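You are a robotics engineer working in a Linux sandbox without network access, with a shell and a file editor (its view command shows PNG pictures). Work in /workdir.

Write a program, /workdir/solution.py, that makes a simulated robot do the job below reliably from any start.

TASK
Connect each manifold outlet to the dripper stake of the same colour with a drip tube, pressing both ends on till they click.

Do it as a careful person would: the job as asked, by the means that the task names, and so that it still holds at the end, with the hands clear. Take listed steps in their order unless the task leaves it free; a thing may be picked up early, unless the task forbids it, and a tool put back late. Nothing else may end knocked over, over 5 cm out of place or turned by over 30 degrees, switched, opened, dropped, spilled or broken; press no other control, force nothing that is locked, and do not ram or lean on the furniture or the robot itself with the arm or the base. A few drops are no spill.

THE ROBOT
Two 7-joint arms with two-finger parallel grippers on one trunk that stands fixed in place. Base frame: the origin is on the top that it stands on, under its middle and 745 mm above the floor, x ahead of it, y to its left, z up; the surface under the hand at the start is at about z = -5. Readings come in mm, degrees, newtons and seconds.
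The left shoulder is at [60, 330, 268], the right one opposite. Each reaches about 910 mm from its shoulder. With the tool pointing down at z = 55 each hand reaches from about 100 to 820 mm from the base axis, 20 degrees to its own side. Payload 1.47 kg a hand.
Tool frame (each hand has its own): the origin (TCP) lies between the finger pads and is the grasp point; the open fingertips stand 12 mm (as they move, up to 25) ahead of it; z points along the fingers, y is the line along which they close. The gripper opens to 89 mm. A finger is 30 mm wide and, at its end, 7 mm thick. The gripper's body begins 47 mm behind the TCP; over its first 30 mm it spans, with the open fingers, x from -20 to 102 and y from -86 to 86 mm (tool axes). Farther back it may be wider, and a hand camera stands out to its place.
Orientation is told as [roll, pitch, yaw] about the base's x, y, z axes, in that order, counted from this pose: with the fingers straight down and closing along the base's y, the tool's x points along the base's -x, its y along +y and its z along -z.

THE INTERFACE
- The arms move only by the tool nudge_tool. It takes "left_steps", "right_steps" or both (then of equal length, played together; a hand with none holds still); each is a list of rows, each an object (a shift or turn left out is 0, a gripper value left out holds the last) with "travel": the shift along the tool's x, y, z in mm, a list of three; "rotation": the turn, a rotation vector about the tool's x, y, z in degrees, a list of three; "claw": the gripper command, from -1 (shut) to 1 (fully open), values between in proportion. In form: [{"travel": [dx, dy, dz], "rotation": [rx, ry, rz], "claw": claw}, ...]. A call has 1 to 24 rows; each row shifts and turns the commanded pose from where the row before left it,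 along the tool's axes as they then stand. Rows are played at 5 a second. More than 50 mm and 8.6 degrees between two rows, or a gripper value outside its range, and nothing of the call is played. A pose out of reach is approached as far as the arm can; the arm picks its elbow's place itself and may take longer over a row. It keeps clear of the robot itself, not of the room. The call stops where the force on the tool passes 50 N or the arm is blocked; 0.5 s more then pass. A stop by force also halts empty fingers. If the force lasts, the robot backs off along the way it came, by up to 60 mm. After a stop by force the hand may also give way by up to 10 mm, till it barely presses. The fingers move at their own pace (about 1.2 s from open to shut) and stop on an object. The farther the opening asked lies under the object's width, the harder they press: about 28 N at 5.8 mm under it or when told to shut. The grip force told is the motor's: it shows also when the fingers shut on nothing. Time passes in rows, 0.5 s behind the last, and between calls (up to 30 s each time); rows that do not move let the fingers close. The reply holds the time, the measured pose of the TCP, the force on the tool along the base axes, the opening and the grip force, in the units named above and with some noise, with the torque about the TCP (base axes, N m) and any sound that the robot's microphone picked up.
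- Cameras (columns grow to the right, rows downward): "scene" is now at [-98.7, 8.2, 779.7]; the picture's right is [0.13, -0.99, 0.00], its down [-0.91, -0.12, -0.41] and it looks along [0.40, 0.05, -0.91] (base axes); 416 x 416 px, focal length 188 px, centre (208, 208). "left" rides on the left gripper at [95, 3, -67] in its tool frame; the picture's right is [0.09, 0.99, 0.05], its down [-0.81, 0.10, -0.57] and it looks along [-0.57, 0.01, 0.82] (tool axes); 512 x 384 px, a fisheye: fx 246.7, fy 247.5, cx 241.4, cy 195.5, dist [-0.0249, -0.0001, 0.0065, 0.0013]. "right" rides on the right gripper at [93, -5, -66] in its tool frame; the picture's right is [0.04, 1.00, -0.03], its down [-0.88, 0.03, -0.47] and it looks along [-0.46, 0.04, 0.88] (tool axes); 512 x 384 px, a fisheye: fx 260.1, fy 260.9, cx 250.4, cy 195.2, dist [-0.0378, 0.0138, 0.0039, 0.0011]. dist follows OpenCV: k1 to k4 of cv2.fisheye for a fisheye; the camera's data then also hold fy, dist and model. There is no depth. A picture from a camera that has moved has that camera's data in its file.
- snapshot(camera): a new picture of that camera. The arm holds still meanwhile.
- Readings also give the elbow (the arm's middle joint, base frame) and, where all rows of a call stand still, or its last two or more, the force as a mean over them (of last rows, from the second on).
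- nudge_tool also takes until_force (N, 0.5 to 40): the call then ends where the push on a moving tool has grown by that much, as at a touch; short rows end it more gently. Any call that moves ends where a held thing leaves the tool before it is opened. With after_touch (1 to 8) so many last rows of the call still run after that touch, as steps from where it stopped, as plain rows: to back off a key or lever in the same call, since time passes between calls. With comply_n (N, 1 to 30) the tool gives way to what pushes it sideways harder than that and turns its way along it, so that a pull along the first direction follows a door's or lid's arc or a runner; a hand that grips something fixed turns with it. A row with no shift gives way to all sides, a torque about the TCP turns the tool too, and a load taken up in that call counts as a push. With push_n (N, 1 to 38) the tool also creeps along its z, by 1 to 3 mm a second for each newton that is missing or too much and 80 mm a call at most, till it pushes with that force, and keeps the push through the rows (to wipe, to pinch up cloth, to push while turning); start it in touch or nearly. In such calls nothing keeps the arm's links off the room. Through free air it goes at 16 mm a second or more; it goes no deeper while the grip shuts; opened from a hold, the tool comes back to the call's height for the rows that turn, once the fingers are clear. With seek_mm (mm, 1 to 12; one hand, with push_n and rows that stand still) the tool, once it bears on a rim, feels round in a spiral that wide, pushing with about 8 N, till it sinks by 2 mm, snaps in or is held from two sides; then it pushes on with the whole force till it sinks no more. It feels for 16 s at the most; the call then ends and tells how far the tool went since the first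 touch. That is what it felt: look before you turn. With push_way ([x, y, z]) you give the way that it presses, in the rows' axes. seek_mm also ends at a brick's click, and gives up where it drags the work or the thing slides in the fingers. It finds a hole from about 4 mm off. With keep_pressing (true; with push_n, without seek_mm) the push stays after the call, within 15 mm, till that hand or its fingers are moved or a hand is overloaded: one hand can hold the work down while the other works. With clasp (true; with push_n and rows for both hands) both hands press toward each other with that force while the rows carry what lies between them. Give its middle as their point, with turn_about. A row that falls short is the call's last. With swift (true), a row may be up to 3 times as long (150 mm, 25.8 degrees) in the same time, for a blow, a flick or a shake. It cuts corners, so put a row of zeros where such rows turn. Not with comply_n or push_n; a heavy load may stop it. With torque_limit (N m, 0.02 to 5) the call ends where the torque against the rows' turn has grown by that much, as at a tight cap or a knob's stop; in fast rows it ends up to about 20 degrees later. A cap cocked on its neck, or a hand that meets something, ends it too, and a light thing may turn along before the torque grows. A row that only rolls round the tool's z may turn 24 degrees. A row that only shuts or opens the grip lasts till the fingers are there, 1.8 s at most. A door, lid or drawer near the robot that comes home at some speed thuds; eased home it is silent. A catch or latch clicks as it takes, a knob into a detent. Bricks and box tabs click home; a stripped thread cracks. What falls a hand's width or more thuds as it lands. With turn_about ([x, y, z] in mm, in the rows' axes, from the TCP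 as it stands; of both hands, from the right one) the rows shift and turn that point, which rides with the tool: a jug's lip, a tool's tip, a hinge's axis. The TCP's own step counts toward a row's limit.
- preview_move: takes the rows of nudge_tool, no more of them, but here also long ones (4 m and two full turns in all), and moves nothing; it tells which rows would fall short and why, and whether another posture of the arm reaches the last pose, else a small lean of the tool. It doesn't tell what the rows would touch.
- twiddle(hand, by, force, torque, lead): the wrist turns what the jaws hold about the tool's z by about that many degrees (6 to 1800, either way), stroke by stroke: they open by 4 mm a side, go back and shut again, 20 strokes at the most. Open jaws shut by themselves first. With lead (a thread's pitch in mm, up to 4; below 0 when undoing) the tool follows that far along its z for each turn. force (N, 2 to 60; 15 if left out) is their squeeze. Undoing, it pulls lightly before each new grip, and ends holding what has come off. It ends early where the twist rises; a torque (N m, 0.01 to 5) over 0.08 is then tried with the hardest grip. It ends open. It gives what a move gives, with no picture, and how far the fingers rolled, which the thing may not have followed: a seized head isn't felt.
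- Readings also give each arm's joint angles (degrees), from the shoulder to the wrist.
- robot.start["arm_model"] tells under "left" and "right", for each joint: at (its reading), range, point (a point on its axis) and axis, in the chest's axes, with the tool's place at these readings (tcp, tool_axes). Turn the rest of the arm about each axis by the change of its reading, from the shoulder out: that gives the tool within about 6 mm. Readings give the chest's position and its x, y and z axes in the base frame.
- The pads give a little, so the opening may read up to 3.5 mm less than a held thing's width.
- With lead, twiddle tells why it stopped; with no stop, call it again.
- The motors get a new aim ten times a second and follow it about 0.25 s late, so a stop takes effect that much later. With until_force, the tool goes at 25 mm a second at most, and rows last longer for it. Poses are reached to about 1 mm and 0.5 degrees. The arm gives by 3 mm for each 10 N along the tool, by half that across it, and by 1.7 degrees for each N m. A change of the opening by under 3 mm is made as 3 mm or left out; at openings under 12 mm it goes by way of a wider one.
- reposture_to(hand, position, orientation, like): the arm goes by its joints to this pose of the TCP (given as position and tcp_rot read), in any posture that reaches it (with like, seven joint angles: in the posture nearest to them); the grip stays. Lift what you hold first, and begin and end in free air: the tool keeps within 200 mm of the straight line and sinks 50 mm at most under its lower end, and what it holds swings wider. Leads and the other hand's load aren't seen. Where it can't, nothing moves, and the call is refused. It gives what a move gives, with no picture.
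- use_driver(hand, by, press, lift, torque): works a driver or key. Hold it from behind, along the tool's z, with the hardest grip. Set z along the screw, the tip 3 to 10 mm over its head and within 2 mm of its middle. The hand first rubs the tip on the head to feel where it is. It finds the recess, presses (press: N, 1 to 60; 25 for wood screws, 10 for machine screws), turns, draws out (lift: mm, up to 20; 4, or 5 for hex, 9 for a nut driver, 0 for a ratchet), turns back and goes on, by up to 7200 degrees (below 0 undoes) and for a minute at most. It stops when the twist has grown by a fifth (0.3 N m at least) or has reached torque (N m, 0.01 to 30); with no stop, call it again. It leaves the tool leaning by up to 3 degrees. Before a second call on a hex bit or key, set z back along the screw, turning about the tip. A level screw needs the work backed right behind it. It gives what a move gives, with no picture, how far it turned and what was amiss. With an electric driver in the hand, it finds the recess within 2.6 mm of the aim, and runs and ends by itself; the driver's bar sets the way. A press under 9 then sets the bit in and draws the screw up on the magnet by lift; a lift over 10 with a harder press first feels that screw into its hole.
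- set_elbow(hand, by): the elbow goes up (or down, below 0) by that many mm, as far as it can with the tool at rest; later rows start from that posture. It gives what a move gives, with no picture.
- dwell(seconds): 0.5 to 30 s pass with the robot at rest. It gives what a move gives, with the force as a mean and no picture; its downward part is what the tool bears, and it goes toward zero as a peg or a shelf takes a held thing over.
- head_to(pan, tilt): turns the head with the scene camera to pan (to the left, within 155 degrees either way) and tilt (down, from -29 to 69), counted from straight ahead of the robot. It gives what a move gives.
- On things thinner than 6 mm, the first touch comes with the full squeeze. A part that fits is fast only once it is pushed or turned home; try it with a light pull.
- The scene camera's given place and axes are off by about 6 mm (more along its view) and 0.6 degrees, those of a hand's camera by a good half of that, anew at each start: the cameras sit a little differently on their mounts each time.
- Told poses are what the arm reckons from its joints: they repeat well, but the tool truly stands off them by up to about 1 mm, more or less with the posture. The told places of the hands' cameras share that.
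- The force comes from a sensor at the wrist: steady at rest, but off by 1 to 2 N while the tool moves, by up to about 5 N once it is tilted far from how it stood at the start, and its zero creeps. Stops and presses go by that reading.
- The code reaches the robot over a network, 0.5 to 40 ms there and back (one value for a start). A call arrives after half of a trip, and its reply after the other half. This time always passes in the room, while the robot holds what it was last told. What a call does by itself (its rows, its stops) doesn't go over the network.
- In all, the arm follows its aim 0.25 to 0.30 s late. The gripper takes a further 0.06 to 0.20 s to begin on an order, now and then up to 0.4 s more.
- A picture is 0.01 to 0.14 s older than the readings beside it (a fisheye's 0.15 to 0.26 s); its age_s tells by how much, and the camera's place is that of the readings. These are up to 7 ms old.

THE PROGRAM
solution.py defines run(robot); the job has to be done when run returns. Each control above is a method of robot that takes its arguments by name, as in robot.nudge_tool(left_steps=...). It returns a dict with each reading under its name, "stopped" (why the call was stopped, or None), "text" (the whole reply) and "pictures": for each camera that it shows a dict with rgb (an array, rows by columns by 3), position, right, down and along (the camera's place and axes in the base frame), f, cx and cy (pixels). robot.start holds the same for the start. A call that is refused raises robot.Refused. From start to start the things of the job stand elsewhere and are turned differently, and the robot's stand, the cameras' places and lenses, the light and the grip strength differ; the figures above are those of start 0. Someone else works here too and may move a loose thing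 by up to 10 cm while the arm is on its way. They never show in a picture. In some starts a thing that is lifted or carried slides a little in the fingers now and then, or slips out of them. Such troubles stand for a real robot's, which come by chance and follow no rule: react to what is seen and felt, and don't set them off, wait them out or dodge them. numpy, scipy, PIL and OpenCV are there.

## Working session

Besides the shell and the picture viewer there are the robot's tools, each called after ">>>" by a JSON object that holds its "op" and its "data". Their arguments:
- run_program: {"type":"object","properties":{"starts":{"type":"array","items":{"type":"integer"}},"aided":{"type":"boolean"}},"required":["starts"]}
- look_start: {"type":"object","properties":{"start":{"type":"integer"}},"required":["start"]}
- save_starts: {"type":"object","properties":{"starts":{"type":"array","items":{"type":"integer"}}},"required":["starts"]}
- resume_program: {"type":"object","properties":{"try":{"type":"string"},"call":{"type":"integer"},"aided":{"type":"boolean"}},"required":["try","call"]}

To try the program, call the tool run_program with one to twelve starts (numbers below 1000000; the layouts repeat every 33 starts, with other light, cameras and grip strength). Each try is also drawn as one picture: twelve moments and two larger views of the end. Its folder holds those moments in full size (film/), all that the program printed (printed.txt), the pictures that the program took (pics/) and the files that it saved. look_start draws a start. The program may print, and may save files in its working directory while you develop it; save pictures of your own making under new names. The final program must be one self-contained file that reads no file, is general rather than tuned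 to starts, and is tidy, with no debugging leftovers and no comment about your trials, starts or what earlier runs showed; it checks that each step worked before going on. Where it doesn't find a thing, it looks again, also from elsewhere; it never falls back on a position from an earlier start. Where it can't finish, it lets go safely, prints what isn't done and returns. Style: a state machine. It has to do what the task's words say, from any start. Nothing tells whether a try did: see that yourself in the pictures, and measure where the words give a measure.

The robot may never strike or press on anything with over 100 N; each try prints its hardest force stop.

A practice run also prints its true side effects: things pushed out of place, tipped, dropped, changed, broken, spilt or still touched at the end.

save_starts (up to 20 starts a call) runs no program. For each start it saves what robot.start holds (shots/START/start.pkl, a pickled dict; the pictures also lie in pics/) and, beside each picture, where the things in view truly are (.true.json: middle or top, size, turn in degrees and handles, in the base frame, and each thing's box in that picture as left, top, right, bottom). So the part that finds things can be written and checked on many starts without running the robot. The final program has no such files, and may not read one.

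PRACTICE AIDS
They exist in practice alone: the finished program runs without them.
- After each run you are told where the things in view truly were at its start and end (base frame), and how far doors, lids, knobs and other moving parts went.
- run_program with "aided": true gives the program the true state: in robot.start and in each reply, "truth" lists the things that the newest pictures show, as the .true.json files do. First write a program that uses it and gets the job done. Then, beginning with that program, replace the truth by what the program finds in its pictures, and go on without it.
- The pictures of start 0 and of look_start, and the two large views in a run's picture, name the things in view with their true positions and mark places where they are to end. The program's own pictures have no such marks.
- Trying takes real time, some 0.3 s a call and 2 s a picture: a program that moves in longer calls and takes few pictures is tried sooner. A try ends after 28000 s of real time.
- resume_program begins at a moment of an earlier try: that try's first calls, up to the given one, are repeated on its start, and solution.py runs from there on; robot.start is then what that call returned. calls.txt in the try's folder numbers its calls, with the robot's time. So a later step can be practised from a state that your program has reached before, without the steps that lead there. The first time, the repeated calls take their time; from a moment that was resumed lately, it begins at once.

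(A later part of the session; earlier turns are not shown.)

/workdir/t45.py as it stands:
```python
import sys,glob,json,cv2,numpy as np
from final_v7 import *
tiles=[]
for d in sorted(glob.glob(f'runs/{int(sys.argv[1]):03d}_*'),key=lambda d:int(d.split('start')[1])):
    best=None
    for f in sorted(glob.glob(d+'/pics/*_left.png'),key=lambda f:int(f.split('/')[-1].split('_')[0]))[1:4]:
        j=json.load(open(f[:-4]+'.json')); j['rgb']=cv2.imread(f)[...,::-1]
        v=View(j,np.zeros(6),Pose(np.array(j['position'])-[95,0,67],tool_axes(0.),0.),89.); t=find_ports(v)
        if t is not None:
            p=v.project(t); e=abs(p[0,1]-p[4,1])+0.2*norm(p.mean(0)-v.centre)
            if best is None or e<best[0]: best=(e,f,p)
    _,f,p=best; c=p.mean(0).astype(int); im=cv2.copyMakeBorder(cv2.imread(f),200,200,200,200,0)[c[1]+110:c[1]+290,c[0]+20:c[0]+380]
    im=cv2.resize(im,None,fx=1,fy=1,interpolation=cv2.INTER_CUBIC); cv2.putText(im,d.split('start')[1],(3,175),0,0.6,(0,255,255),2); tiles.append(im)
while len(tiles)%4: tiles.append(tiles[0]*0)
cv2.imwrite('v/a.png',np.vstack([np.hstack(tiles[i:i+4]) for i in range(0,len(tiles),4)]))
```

View /workdir/v/a.png

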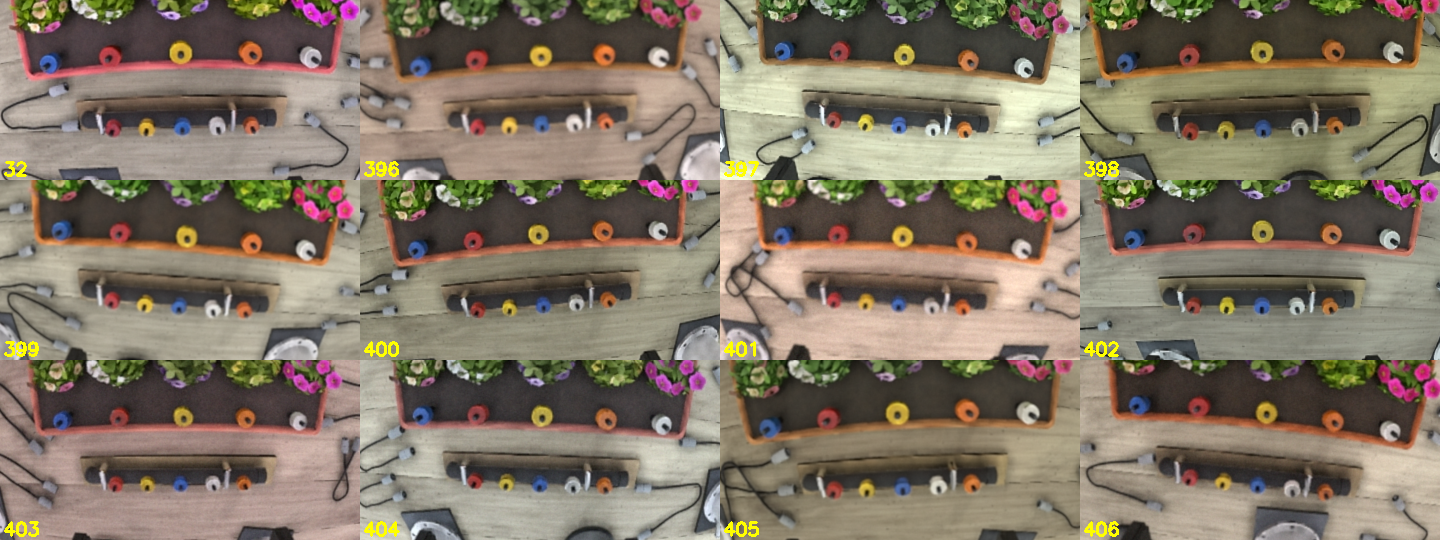

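View /workdir/runs/047_start406/film.png

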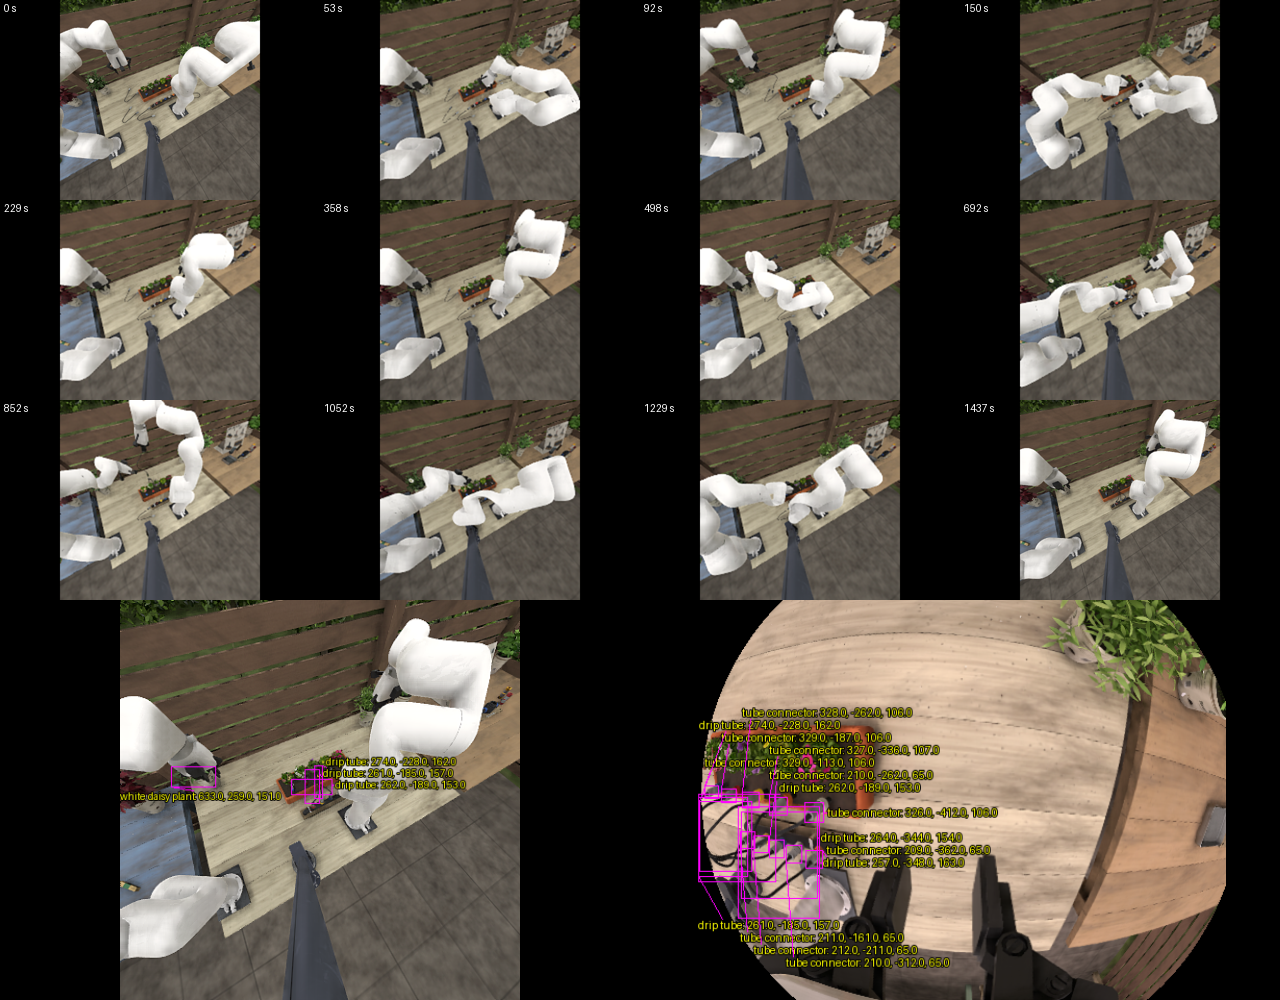

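>>> {"op": "run_program", "data": {"starts": [407,408,409,410,411,412,413,414,415,416,417,418]}}

```text
start 407: the program ran to its end; ended at 897 s after 806 calls; force stops 0; side effects: none; picture: runs/048_start407/film.png
truly, at the start (base frame, mm): drip tube middle [122.0, 522.0, -3.0]; tube connector middle [121.0, 434.0, 1.0], turned 29.0 degrees; tube connector middle [163.0, 445.0, 1.0], turned 177.0 degrees; drip tube middle [305.0, 583.0, -3.0]; tube connector middle [301.0, 498.0, 1.0], turned 27.0 degrees; tube connector middle [352.0, 506.0, 1.0], turned -168.0 degrees; drip tube middle [552.0, 434.0, -3.0]; tube connector middle [604.0, 365.0, 1.0], turned -155.0 degrees; tube connector middle [624.0, 387.0, 1.0], turned 54.0 degrees; drip tube middle [139.0, -101.0, -3.0]; tube connector middle [140.0, -8.0, 1.0], turned 160.0 degrees; tube connector middle [217.0, -54.0, 1.0], turned -55.0 degrees; drip tube middle [314.0, -117.0, -3.0]; tube connector middle [330.0, -25.0, 1.0], turned -1.0 degrees; tube connector middle [398.0, -89.0, 1.0], turned -68.0 degrees
truly, at the end (base frame, mm): drip tube middle [273.0, 111.0, 158.0]; tube connector middle [338.0, 66.0, 107.0], turned 70.0 degrees; tube connector middle [230.0, 177.0, 66.0], turned 129.0 degrees; drip tube middle [286.0, 229.0, 158.0]; tube connector middle [353.0, 215.0, 107.0], turned 79.0 degrees; tube connector middle [240.0, 276.0, 66.0], turned 159.0 degrees; drip tube middle [299.0, 285.0, 154.0]; tube connector middle [368.0, 364.0, 107.0], turned 92.0 degrees; tube connector middle [235.0, 227.0, 66.0], turned 143.0 degrees; drip tube middle [273.0, 110.0, 158.0]; tube connector middle [225.0, 127.0, 66.0], turned -45.0 degrees; tube connector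 middle [345.0, 140.0, 107.0], turned -117.0 degrees; drip tube middle [286.0, 308.0, 163.0]; tube connector middle [245.0, 326.0, 66.0], turned -152.0 degrees; tube connector middle [360.0, 290.0, 107.0], turned -151.0 degrees; lobelia plant middle [599.0, -344.0, 112.0], turned -6.0 degrees
Each outlet is connected to its stake.

start 408: the program ran to its end; ended at 835 s after 752 calls; force stops 0; side effects: none; picture: runs/048_start408/film.png
truly, at the start (base frame, mm): drip tube middle [232.0, 246.0, -1.0]; tube connector middle [181.0, 175.0, 3.0], turned -12.0 degrees; tube connector middle [273.0, 152.0, 3.0], turned -170.0 degrees; drip tube middle [316.0, 284.0, -1.0]; tube connector middle [295.0, 198.0, 3.0], turned 83.0 degrees; tube connector middle [339.0, 199.0, 3.0], turned 169.0 degrees; drip tube middle [396.0, 318.0, -1.0]; tube connector middle [388.0, 229.0, 3.0], turned 21.0 degrees; tube connector middle [430.0, 237.0, 3.0], turned -178.0 degrees; drip tube middle [304.0, -329.0, -1.0]; tube connector middle [226.0, -287.0, 3.0], turned 66.0 degrees; tube connector middle [267.0, -246.0, 3.0], turned 42.0 degrees; drip tube middle [522.0, -273.0, -1.0]; tube connector middle [586.0, -207.0, 3.0], turned -27.0 degrees; white daisy plant middle [634.0, 491.0, 154.0], turned 2.0 degrees; white daisy nursery pot middle [636.0, 497.0, 56.0], turned -91.0 degrees
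truly, at the end (base frame, mm): drip tube middle [290.0, -27.0, 169.0]; tube connector middle [354.0, -45.0, 111.0], turned 90.0 degrees; tube connector middle [235.0, 1.0, 70.0], turned 81.0 degrees; drip tube middle [284.0, 29.0, 159.0]; tube connector middle [236.0, -49.0, 69.0], turned -88.0 degrees; tube connector middle [349.0, 105.0, 111.0], turned -69.0 degrees; drip tube middle [278.0, 61.0, 165.0]; tube connector middle [233.0, 51.0, 69.0], turned -106.0 degrees; tube connector middle [351.0, 31.0, 111.0], turned -60.0 degrees; drip tube middle [297.0, -133.0, 165.0]; tube connector middle [360.0, -194.0, 111.0], turned 81.0 degrees; tube connector middle [238.0, -99.0, 69.0], turned 69.0 degrees; drip tube middle [301.0, -159.0, 158.0]; tube connector middle [240.0, -149.0, 69.0], turned -126.0 degrees; tube connector middle [357.0, -119.0, 111.0], turned -120.0 degrees; white daisy plant middle [634.0, 491.0, 154.0], turned 2.0 degrees
Each outlet is connected to its stake.

start 409: the program ran to its end; ended at 1028 s after 911 calls; force stops 1, the hardest at 54 N; side effects: none; picture: runs/048_start409/film.png
truly, at the start (base frame, mm): drip tube middle [208.0, 452.0, -2.0]; tube connector middle [148.0, 379.0, 2.0], turned -12.0 degrees; tube connector middle [235.0, 361.0, 2.0], turned 172.0 degrees; drip tube middle [354.0, 433.0, 2.0]; tube connector middle [352.0, 351.0, 3.0], turned -148.0 degrees; tube connector middle [372.0, 354.0, 2.0], turned -164.0 degrees; drip tube middle [434.0, 421.0, -2.0]; tube connector middle [459.0, 338.0, 2.0], turned 95.0 degrees; tube connector middle [496.0, 359.0, 2.0], turned -152.0 degrees; drip tube middle [202.0, -220.0, -2.0]; tube connector middle [207.0, -131.0, 2.0], turned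 150.0 degrees; tube connector middle [256.0, -151.0, 2.0], turned 152.0 degrees; drip tube middle [354.0, -253.0, -2.0]; tube connector middle [326.0, -161.0, 2.0], turned 8.0 degrees; tube connector middle [418.0, -185.0, 2.0], turned -25.0 degrees; white daisy plant middle [719.0, 578.0, 153.0], turned -8.0 degrees
truly, at the end (base frame, mm): drip tube middle [293.0, 206.0, 163.0]; tube connector middle [249.0, 213.0, 66.0], turned -29.0 degrees; tube connector middle [362.0, 173.0, 107.0], turned -67.0 degrees; drip tube middle [264.0, 6.0, 160.0]; tube connector middle [229.0, 64.0, 66.0], turned -25.0 degrees; tube connector middle [333.0, -51.0, 107.0], turned -116.0 degrees; drip tube middle [299.0, 179.0, 155.0]; tube connector middle [236.0, 114.0, 66.0], turned -83.0 degrees; tube connector middle [372.0, 247.0, 107.0], turned -69.0 degrees; drip tube middle [271.0, 12.0, 165.0]; tube connector middle [223.0, 14.0, 66.0], turned -115.0 degrees; tube connector middle [343.0, 24.0, 107.0], turned -123.0 degrees; drip tube middle [279.0, 120.0, 131.0]; tube connector middle [242.0, 163.0, 66.0], turned -69.0 degrees; tube connector middle [353.0, 98.0, 107.0], turned -121.0 degrees; lobelia plant middle [581.0, -469.0, 114.0], turned -8.0 degrees
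take: the hanging connector is out of reach
take: the hanging connector is out of reach
take: the hanging connector is out of reach
Each outlet is connected to its stake.

start 410: the program ran to its end; ended at 911 s after 790 calls; force stops 0; side effects: none; picture: runs/048_start410/film.png
truly, at the start (base frame, mm): drip tube middle [243.0, 333.0, 2.0]; tube connector middle [194.0, 261.0, 6.0], turned -22.0 degrees; tube connector middle [235.0, 246.0, 6.0], turned 163.0 degrees; drip tube middle [301.0, 443.0, 2.0]; tube connector middle [312.0, 353.0, 6.0], turned 8.0 degrees; tube connector middle [363.0, 384.0, 6.0], turned 29.0 degrees; drip tube middle [531.0, 363.0, 2.0]; tube connector middle [561.0, 278.0, 6.0], turned 34.0 degrees; tube connector middle [600.0, 312.0, 6.0], turned -145.0 degrees; drip tube middle [92.0, -118.0, 2.0]; tube connector middle [147.0, -47.0, 6.0], turned 123.0 degrees; tube connector middle [167.0, -85.0, 6.0], turned 143.0 degrees; drip tube middle [233.0, -217.0, 2.0]; tube connector middle [207.0, -141.0, 6.0], turned -14.0 degrees; tube connector middle [240.0, -129.0, 6.0], turned 10.0 degrees; white daisy plant middle [784.0, 488.0, 157.0], turned -14.0 degrees
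truly, at the end (base frame, mm): drip tube middle [317.0, 138.0, 159.0]; tube connector middle [400.0, 201.0, 111.0], turned 84.0 degrees; tube connector middle [248.0, 85.0, 70.0], turned 81.0 degrees; drip tube middle [315.0, 169.0, 166.0]; tube connector middle [274.0, 181.0, 70.0], turned -63.0 degrees; tube connector middle [381.0, 128.0, 111.0], turned -77.0 degrees; drip tube middle [303.0, 88.0, 167.0]; tube connector middle [363.0, 55.0, 111.0], turned 67.0 degrees; tube connector middle [261.0, 133.0, 70.0], turned 115.0 degrees; drip tube middle [276.0, -9.0, 169.0]; tube connector middle [344.0, -17.0, 111.0], turned 80.0 degrees; tube connector middle [224.0, -12.0, 70.0], turned 90.0 degrees; drip tube middle [269.0, -22.0, 164.0]; tube connector middle [326.0, -90.0, 111.0], turned 100.0 degrees; tube connector middle [236.0, 36.0, 70.0], turned 114.0 degrees; lobelia plant middle [521.0, -535.0, 118.0], turned -14.0 degrees
Each outlet is connected to its stake.

start 411: the program ran to its end; ended at 1011 s after 930 calls; force stops 0; side effects: none; picture: runs/048_start411/film.png
truly, at the start (base frame, mm): drip tube middle [8.0, 174.0, 1.0]; tube connector middle [56.0, 92.0, 6.0], turned -140.0 degrees; tube connector middle [100.0, 168.0, 6.0], turned -112.0 degrees; drip tube middle [256.0, 247.0, 1.0]; tube connector middle [236.0, 161.0, 6.0], turned 170.0 degrees; tube connector middle [278.0, 162.0, 6.0], turned 3.0 degrees; drip tube middle [529.0, 147.0, 1.0]; tube connector middle [428.0, 160.0, 6.0], turned -79.0 degrees; tube connector middle [488.0, 53.0, 6.0], turned 139.0 degrees; drip tube middle [332.0, -455.0, 3.0]; tube connector middle [238.0, -441.0, 6.0], turned 59.0 degrees; tube connector middle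 [310.0, -357.0, 7.0], turned 102.0 degrees; drip tube middle [398.0, -444.0, 1.0]; tube connector middle [385.0, -348.0, 6.0], turned 172.0 degrees; tube connector middle [468.0, -382.0, 6.0], turned -30.0 degrees
truly, at the end (base frame, mm): drip tube middle [249.0, -9.0, 162.0]; tube connector middle [210.0, -93.0, 72.0], turned -103.0 degrees; tube connector middle [305.0, 73.0, 114.0], turned -71.0 degrees; drip tube middle [280.0, -171.0, 168.0]; tube connector middle [217.0, -143.0, 72.0], turned -120.0 degrees; tube connector middle [349.0, -224.0, 114.0], turned -101.0 degrees; drip tube middle [259.0, -41.0, 169.0]; tube connector middle [203.0, -43.0, 72.0], turned -83.0 degrees; tube connector middle [327.0, -76.0, 114.0], turned -55.0 degrees; drip tube middle [240.0, 29.0, 162.0]; tube connector middle [316.0, -2.0, 114.0], turned 79.0 degrees; tube connector middle [195.0, 6.0, 72.0], turned 34.0 degrees; drip tube middle [270.0, -179.0, 171.0]; tube connector middle [225.0, -192.0, 72.0], turned -136.0 degrees; tube connector middle [338.0, -150.0, 114.0], turned -107.0 degrees; white daisy plant middle [546.0, 487.0, 156.0], turned 8.0 degrees
take: the right hand has lost its connector
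take: the hanging connector is not where it was seen
Each outlet is connected to its stake.

start 412: the program ran to its end; ended at 1086 s after 966 calls; force stops 0; side effects: none; picture: runs/048_start412/film.png
truly, at the start (base frame, mm): drip tube middle [246.0, 183.0, 3.0]; tube connector middle [194.0, 103.0, 8.0], turned -19.0 degrees; tube connector middle [276.0, 95.0, 8.0], turned 180.0 degrees; drip tube middle [422.0, 196.0, 3.0]; tube connector middle [345.0, 156.0, 8.0], turned -27.0 degrees; tube connector middle [405.0, 99.0, 8.0], turned 148.0 degrees; drip tube middle [512.0, 93.0, 3.0]; tube connector middle [516.0, 4.0, 8.0], turned 23.0 degrees; tube connector middle [574.0, 25.0, 8.0], turned -153.0 degrees; drip tube middle [133.0, -507.0, 3.0]; tube connector middle [121.0, -416.0, 8.0], turned 171.0 degrees; tube connector middle [170.0, -431.0, 8.0], turned -177.0 degrees; drip tube middle [280.0, -492.0, 3.0]; tube connector middle [246.0, -415.0, 8.0], turned 9.0 degrees; tube connector middle [274.0, -405.0, 8.0], turned -165.0 degrees; white daisy plant middle [696.0, 334.0, 159.0], turned -6.0 degrees
truly, at the end (base frame, mm): drip tube middle [288.0, -112.0, 173.0]; tube connector middle [233.0, -96.0, 74.0], turned -120.0 degrees; tube connector middle [345.0, -158.0, 116.0], turned -70.0 degrees; drip tube middle [265.0, -247.0, 173.0]; tube connector middle [338.0, -232.0, 116.0], turned 83.0 degrees; tube connector middle [218.0, -245.0, 74.0], turned 26.0 degrees; drip tube middle [270.0, -246.0, 171.0]; tube connector middle [330.0, -306.0, 116.0], turned 74.0 degrees; tube connector middle [223.0, -195.0, 74.0], turned 42.0 degrees; drip tube middle [282.0, -46.0, 171.0]; tube connector middle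 [352.0, -83.0, 116.0], turned 98.0 degrees; tube connector middle [238.0, -46.0, 74.0], turned 81.0 degrees; drip tube middle [287.0, -79.0, 163.0]; tube connector middle [228.0, -146.0, 74.0], turned -127.0 degrees; tube connector middle [360.0, -8.0, 116.0], turned -99.0 degrees; lobelia plant middle [591.0, -717.0, 119.0], turned -6.0 degrees
Each outlet is connected to its stake.

start 413: the program ran to its end; ended at 1052 s after 923 calls; force stops 0; side effects: none; picture: runs/048_start413/film.png
truly, at the start (base frame, mm): drip tube middle [112.0, 199.0, 4.0]; tube connector middle [130.0, 107.0, 8.0], turned 29.0 degrees; tube connector middle [191.0, 154.0, 8.0], turned -149.0 degrees; drip tube middle [316.0, 174.0, 4.0]; tube connector middle [235.0, 124.0, 8.0], turned -31.0 degrees; tube connector middle [319.0, 78.0, 8.0], turned 157.0 degrees; drip tube middle [551.0, 109.0, 4.0]; tube connector middle [503.0, 32.0, 8.0], turned -14.0 degrees; tube connector middle [548.0, 27.0, 8.0], turned -34.0 degrees; drip tube middle [316.0, -479.0, 4.0]; tube connector middle [292.0, -399.0, 8.0], turned 4.0 degrees; tube connector middle [318.0, -392.0, 8.0], turned -180.0 degrees; drip tube middle [544.0, -429.0, 4.0]; tube connector middle [522.0, -341.0, 8.0], turned 175.0 degrees; tube connector middle [579.0, -349.0, 8.0], turned 2.0 degrees; white daisy plant middle [623.0, 391.0, 159.0], turned 3.0 degrees
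truly, at the end (base frame, mm): drip tube middle [291.0, -113.0, 170.0]; tube connector middle [235.0, -108.0, 73.0], turned -98.0 degrees; tube connector middle [355.0, -150.0, 114.0], turned -62.0 degrees; drip tube middle [299.0, -245.0, 168.0]; tube connector middle [241.0, -207.0, 73.0], turned -147.0 degrees; tube connector middle [364.0, -300.0, 114.0], turned -101.0 degrees; drip tube middle [274.0, -57.0, 169.0]; tube connector middle [232.0, -58.0, 73.0], turned -54.0 degrees; tube connector middle [351.0, -75.0, 114.0], turned -72.0 degrees; drip tube middle [284.0, -82.0, 160.0]; tube connector middle [237.0, -157.0, 73.0], turned -137.0 degrees; tube connector middle [346.0, -1.0, 114.0], turned -88.0 degrees; drip tube middle [287.0, -244.0, 170.0]; tube connector middle [244.0, -257.0, 73.0], turned -155.0 degrees; tube connector middle [360.0, -225.0, 114.0], turned -152.0 degrees; white daisy plant middle [623.0, 391.0, 159.0], turned 3.0 degrees
take: the hanging connector is out of reach
Each outlet is connected to its stake.

start 414: the program ran to its end; ended at 892 s after 815 calls; force stops 0; side effects: none; picture: runs/048_start414/film.png
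truly, at the start (base frame, mm): drip tube middle [100.0, 177.0, 2.0]; tube connector middle [109.0, 88.0, 6.0], turned 26.0 degrees; tube connector middle [153.0, 107.0, 6.0], turned 179.0 degrees; drip tube middle [229.0, 277.0, 2.0]; tube connector middle [252.0, 193.0, 6.0], turned -167.0 degrees; tube connector middle [272.0, 205.0, 6.0], turned 18.0 degrees; drip tube middle [512.0, 172.0, 2.0]; tube connector middle [458.0, 94.0, 6.0], turned -17.0 degrees; tube connector middle [542.0, 84.0, 6.0], turned 177.0 degrees; drip tube middle [214.0, -503.0, 2.0]; tube connector middle [157.0, -425.0, 6.0], turned -161.0 degrees; tube connector middle [256.0, -418.0, 6.0], turned -7.0 degrees; drip tube middle [301.0, -413.0, 2.0]; tube connector middle [237.0, -342.0, 6.0], turned -153.0 degrees; tube connector middle [319.0, -324.0, 6.0], turned 12.0 degrees; white daisy plant middle [558.0, 462.0, 157.0], turned 8.0 degrees
truly, at the end (base frame, mm): drip tube middle [263.0, -39.0, 161.0]; tube connector middle [309.0, 52.0, 113.0], turned 85.0 degrees; tube connector middle [212.0, -112.0, 72.0], turned 89.0 degrees; drip tube middle [260.0, -53.0, 163.0]; tube connector middle [206.0, -63.0, 71.0], turned -132.0 degrees; tube connector middle [329.0, -97.0, 113.0], turned -81.0 degrees; drip tube middle [271.0, -193.0, 171.0]; tube connector middle [225.0, -212.0, 72.0], turned -129.0 degrees; tube connector middle [339.0, -171.0, 113.0], turned -64.0 degrees; drip tube middle [245.0, -6.0, 169.0]; tube connector middle [319.0, -23.0, 113.0], turned 113.0 degrees; tube connector middle [199.0, -13.0, 71.0], turned 99.0 degrees; drip tube middle [282.0, -190.0, 166.0]; tube connector middle [349.0, -246.0, 113.0], turned 88.0 degrees; tube connector middle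 [219.0, -162.0, 71.0], turned 46.0 degrees; white daisy plant middle [558.0, 462.0, 157.0], turned 8.0 degrees
Each outlet is connected to its stake.

start 415: the program ran to its end; ended at 877 s after 750 calls; force stops 0; side effects: none; picture: runs/048_start415/film.png
truly, at the start (base frame, mm): drip tube middle [217.0, 235.0, 1.0]; tube connector middle [134.0, 179.0, 5.0], turned -39.0 degrees; tube connector middle [242.0, 140.0, 5.0], turned 175.0 degrees; drip tube middle [367.0, 219.0, 1.0]; tube connector middle [312.0, 145.0, 5.0], turned -19.0 degrees; tube connector middle [382.0, 129.0, 5.0], turned 171.0 degrees; drip tube middle [420.0, 226.0, 3.0]; tube connector middle [408.0, 137.0, 6.0], turned -6.0 degrees; tube connector middle [462.0, 148.0, 5.0], turned 11.0 degrees; drip tube middle [259.0, -405.0, 1.0]; tube connector middle [247.0, -321.0, 5.0], turned -3.0 degrees; tube connector middle [294.0, -323.0, 5.0], turned -4.0 degrees; drip tube middle [476.0, -408.0, 1.0]; tube connector middle [394.0, -393.0, 5.0], turned 64.0 degrees; tube connector middle [404.0, -355.0, 5.0], turned 73.0 degrees
truly, at the end (base frame, mm): drip tube middle [311.0, -56.0, 163.0]; tube connector middle [255.0, -55.0, 71.0], turned -108.0 degrees; tube connector middle [373.0, -106.0, 112.0], turned -68.0 degrees; drip tube middle [299.0, -13.0, 169.0]; tube connector middle [373.0, -31.0, 112.0], turned 98.0 degrees; tube connector middle [256.0, -5.0, 71.0], turned 81.0 degrees; drip tube middle [309.0, -29.0, 161.0]; tube connector middle [255.0, -105.0, 71.0], turned -104.0 degrees; tube connector middle [374.0, 44.0, 112.0], turned -65.0 degrees; drip tube middle [300.0, -197.0, 170.0]; tube connector middle [254.0, -204.0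, 71.0], turned -138.0 degrees; tube connector middle [372.0, -180.0, 112.0], turned -115.0 degrees; drip tube middle [311.0, -193.0, 166.0]; tube connector middle [371.0, -256.0, 112.0], turned 81.0 degrees; tube connector middle [254.0, -155.0, 71.0], turned 60.0 degrees; lobelia plant middle [668.0, -640.0, 117.0], turned -1.0 degrees
Each outlet is connected to its stake.

start 416: the program ran to its end; ended at 892 s after 803 calls; force stops 0; side effects: none; picture: runs/048_start416/film.png
truly, at the start (base frame, mm): drip tube middle [311.0, 502.0, 3.0]; tube connector middle [226.0, 521.0, 8.0], turned 94.0 degrees; tube connector middle [227.0, 465.0, 8.0], turned 97.0 degrees; drip tube middle [514.0, 448.0, 3.0]; tube connector middle [434.0, 494.0, 8.0], turned -92.0 degrees; tube connector middle [428.0, 400.0, 8.0], turned 99.0 degrees; drip tube middle [688.0, 310.0, 3.0]; tube connector middle [593.0, 283.0, 8.0], turned -57.0 degrees; tube connector middle [673.0, 214.0, 8.0], turned 152.0 degrees; drip tube middle [149.0, -173.0, 3.0]; tube connector middle [179.0, -93.0, 8.0], turned -35.0 degrees; tube connector middle [207.0, -110.0, 8.0], turned -19.0 degrees; drip tube middle [264.0, -219.0, 3.0]; tube connector middle [274.0, -123.0, 8.0], turned 146.0 degrees; tube connector middle [359.0, -191.0, 8.0], turned -52.0 degrees
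truly, at the end (base frame, mm): drip tube middle [342.0, 236.0, 170.0]; tube connector middle [411.0, 208.0, 114.0], turned 84.0 degrees; tube connector middle [303.0, 262.0, 73.0], turned 140.0 degrees; drip tube middle [347.0, 220.0, 163.0]; tube connector middle [430.0, 281.0, 114.0], turned 82.0 degrees; tube connector middle [278.0, 166.0, 73.0], turned 113.0 degrees; drip tube middle [300.0, 55.0, 169.0]; tube connector middle [265.0, 118.0, 73.0], turned -82.0 degrees; tube connector middle [354.0, -9.0, 114.0], turned -115.0 degrees; drip tube middle [295.0, 55.0, 169.0]; tube connector middle [252.0, 69.0, 73.0], turned -114.0 degrees; tube connector middle [373.0, 63.0, 114.0], turned -128.0 degrees; drip tube middle [335.0, 173.0, 171.0]; tube connector middle [291.0, 214.0, 73.0], turned -68.0 degrees; tube connector middle [392.0, 136.0, 114.0], turned -127.0 degrees; lobelia plant middle [547.0, -455.0, 119.0], turned -15.0 degrees
Each outlet is connected to its stake.

start 417: the program ran to its end; ended at 897 s after 871 calls; force stops 0; side effects: none; picture: runs/048_start417/film.png
truly, at the start (base frame, mm): drip tube middle [149.0, 165.0, -2.0]; tube connector middle [224.0, 133.0, 1.0], turned 54.0 degrees; tube connector middle [178.0, 84.0, 0.0], turned 22.0 degrees; drip tube middle [306.0, 130.0, -4.0]; tube connector middle [314.0, 43.0, 0.0], turned 25.0 degrees; tube connector middle [355.0, 58.0, 0.0], turned -162.0 degrees; drip tube middle [341.0, 119.0, 3.0]; tube connector middle [425.0, 59.0, 1.0], turned 49.0 degrees; tube connector middle [420.0, 155.0, 1.0], turned 81.0 degrees; drip tube middle [-10.0, -557.0, -4.0]; tube connector middle [43.0, -486.0, 0.0], turned -50.0 degrees; tube connector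 middle [77.0, -532.0, 0.0], turned -58.0 degrees; drip tube middle [325.0, -535.0, -4.0]; tube connector middle [303.0, -436.0, 0.0], turned 169.0 degrees; white daisy plant middle [702.0, 291.0, 152.0], turned -6.0 degrees
truly, at the end (base frame, mm): drip tube middle [295.0, -159.0, 164.0]; tube connector middle [351.0, -201.0, 107.0], turned 86.0 degrees; tube connector middle [239.0, -140.0, 66.0], turned 57.0 degrees; drip tube middle [287.0, -98.0, 162.0]; tube connector middle [359.0, -126.0, 107.0], turned 94.0 degrees; tube connector middle [244.0, -90.0, 66.0], turned 76.0 degrees; drip tube middle [277.0, -296.0, 158.0]; tube connector middle [224.0, -289.0, 66.0], turned 13.0 degrees; tube connector middle [344.0, -276.0, 107.0], turned -28.0 degrees; drip tube middle [293.0, -120.0, 154.0]; tube connector middle [366.0, -52.0, 107.0], turned 82.0 degrees; tube connector middle [234.0, -189.0, 66.0], turned 45.0 degrees; drip tube middle [273.0, -297.0, 161.0]; tube connector middle [229.0, -239.0, 66.0], turned 179.0 degrees; tube connector middle [337.0, -350.0, 107.0], turned -86.0 degrees; lobelia plant middle [597.0, -761.0, 112.0], turned -6.0 degrees
Each outlet is connected to its stake.

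start 418: the program ran to its end; ended at 936 s after 814 calls; force stops 0; side effects: none; picture: runs/048_start418/film.png
truly, at the start (base frame, mm): drip tube middle [222.0, 295.0, 1.0]; tube connector middle [154.0, 240.0, 5.0], turned -42.0 degrees; tube connector middle [189.0, 214.0, 5.0], turned 149.0 degrees; drip tube middle [443.0, 374.0, 1.0]; tube connector middle [352.0, 339.0, 5.0], turned -51.0 degrees; tube connector middle [438.0, 276.0, 5.0], turned 160.0 degrees; drip tube middle [626.0, 205.0, 1.0]; tube connector middle [541.0, 189.0, 5.0], turned -57.0 degrees; tube connector middle [575.0, 126.0, 5.0], turned 148.0 degrees; drip tube middle [275.0, -305.0, 1.0]; tube connector middle [229.0, -230.0, 5.0], turned -156.0 degrees; tube connector middle [264.0, -221.0, 5.0], turned -156.0 degrees; drip tube middle [457.0, -332.0, 1.0]; tube connector middle [385.0, -267.0, 5.0], turned -147.0 degrees; tube connector middle [470.0, -241.0, 5.0], turned 15.0 degrees; white daisy plant middle [726.0, 517.0, 156.0], turned -6.0 degrees
truly, at the end (base frame, mm): drip tube middle [293.0, -73.0, 164.0]; tube connector middle [360.0, -123.0, 111.0], turned 34.0 degrees; tube connector middle [252.0, -12.0, 70.0], turned 87.0 degrees; drip tube middle [314.0, 59.0, 168.0]; tube connector middle [375.0, 26.0, 111.0], turned 95.0 degrees; tube connector middle [263.0, 88.0, 70.0], turned 96.0 degrees; drip tube middle [316.0, 143.0, 162.0]; tube connector middle [268.0, 137.0, 70.0], turned -80.0 degrees; tube connector middle [382.0, 101.0, 111.0], turned -77.0 degrees; drip tube middle [296.0, -70.0, 167.0]; tube connector middle [248.0, -62.0, 70.0], turned -101.0 degrees; tube connector middle [367.0, -49.0, 111.0], turned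 -119.0 degrees; drip tube middle [316.0, 108.0, 158.0]; tube connector middle [390.0, 175.0, 111.0], turned 100.0 degrees; tube connector middle [258.0, 38.0, 70.0], turned 64.0 degrees; lobelia plant middle [620.0, -534.0, 117.0], turned -6.0 degrees
take: the hanging connector is out of reach
Each outlet is connected to its stake.
```

```bash
cd /workdir && md5sum solution.py final_v10.py && python t45.py 048; head -5 runs/048_start409/calls.txt | cut -c1-250; grep -n -i 'stop\|limit' runs/048_start409/calls.txt | cut -c1-300 | head -20; cat runs/048_start409/printed.txt
```

```text
700f40b993da4594a4c91be5923a43d2  solution.py
700f40b993da4594a4c91be5923a43d2  final_v10.py
1 3.3 s reposture_to
2 6.9 s reposture_to
3 8.2 s nudge_tool
4 9.2 s dwell
5 9.2 s snapshot
take: the hanging connector is out of reach
take: the hanging connector is out of reach
take: the hanging connector is out of reach
Each outlet is connected to its stake.
```

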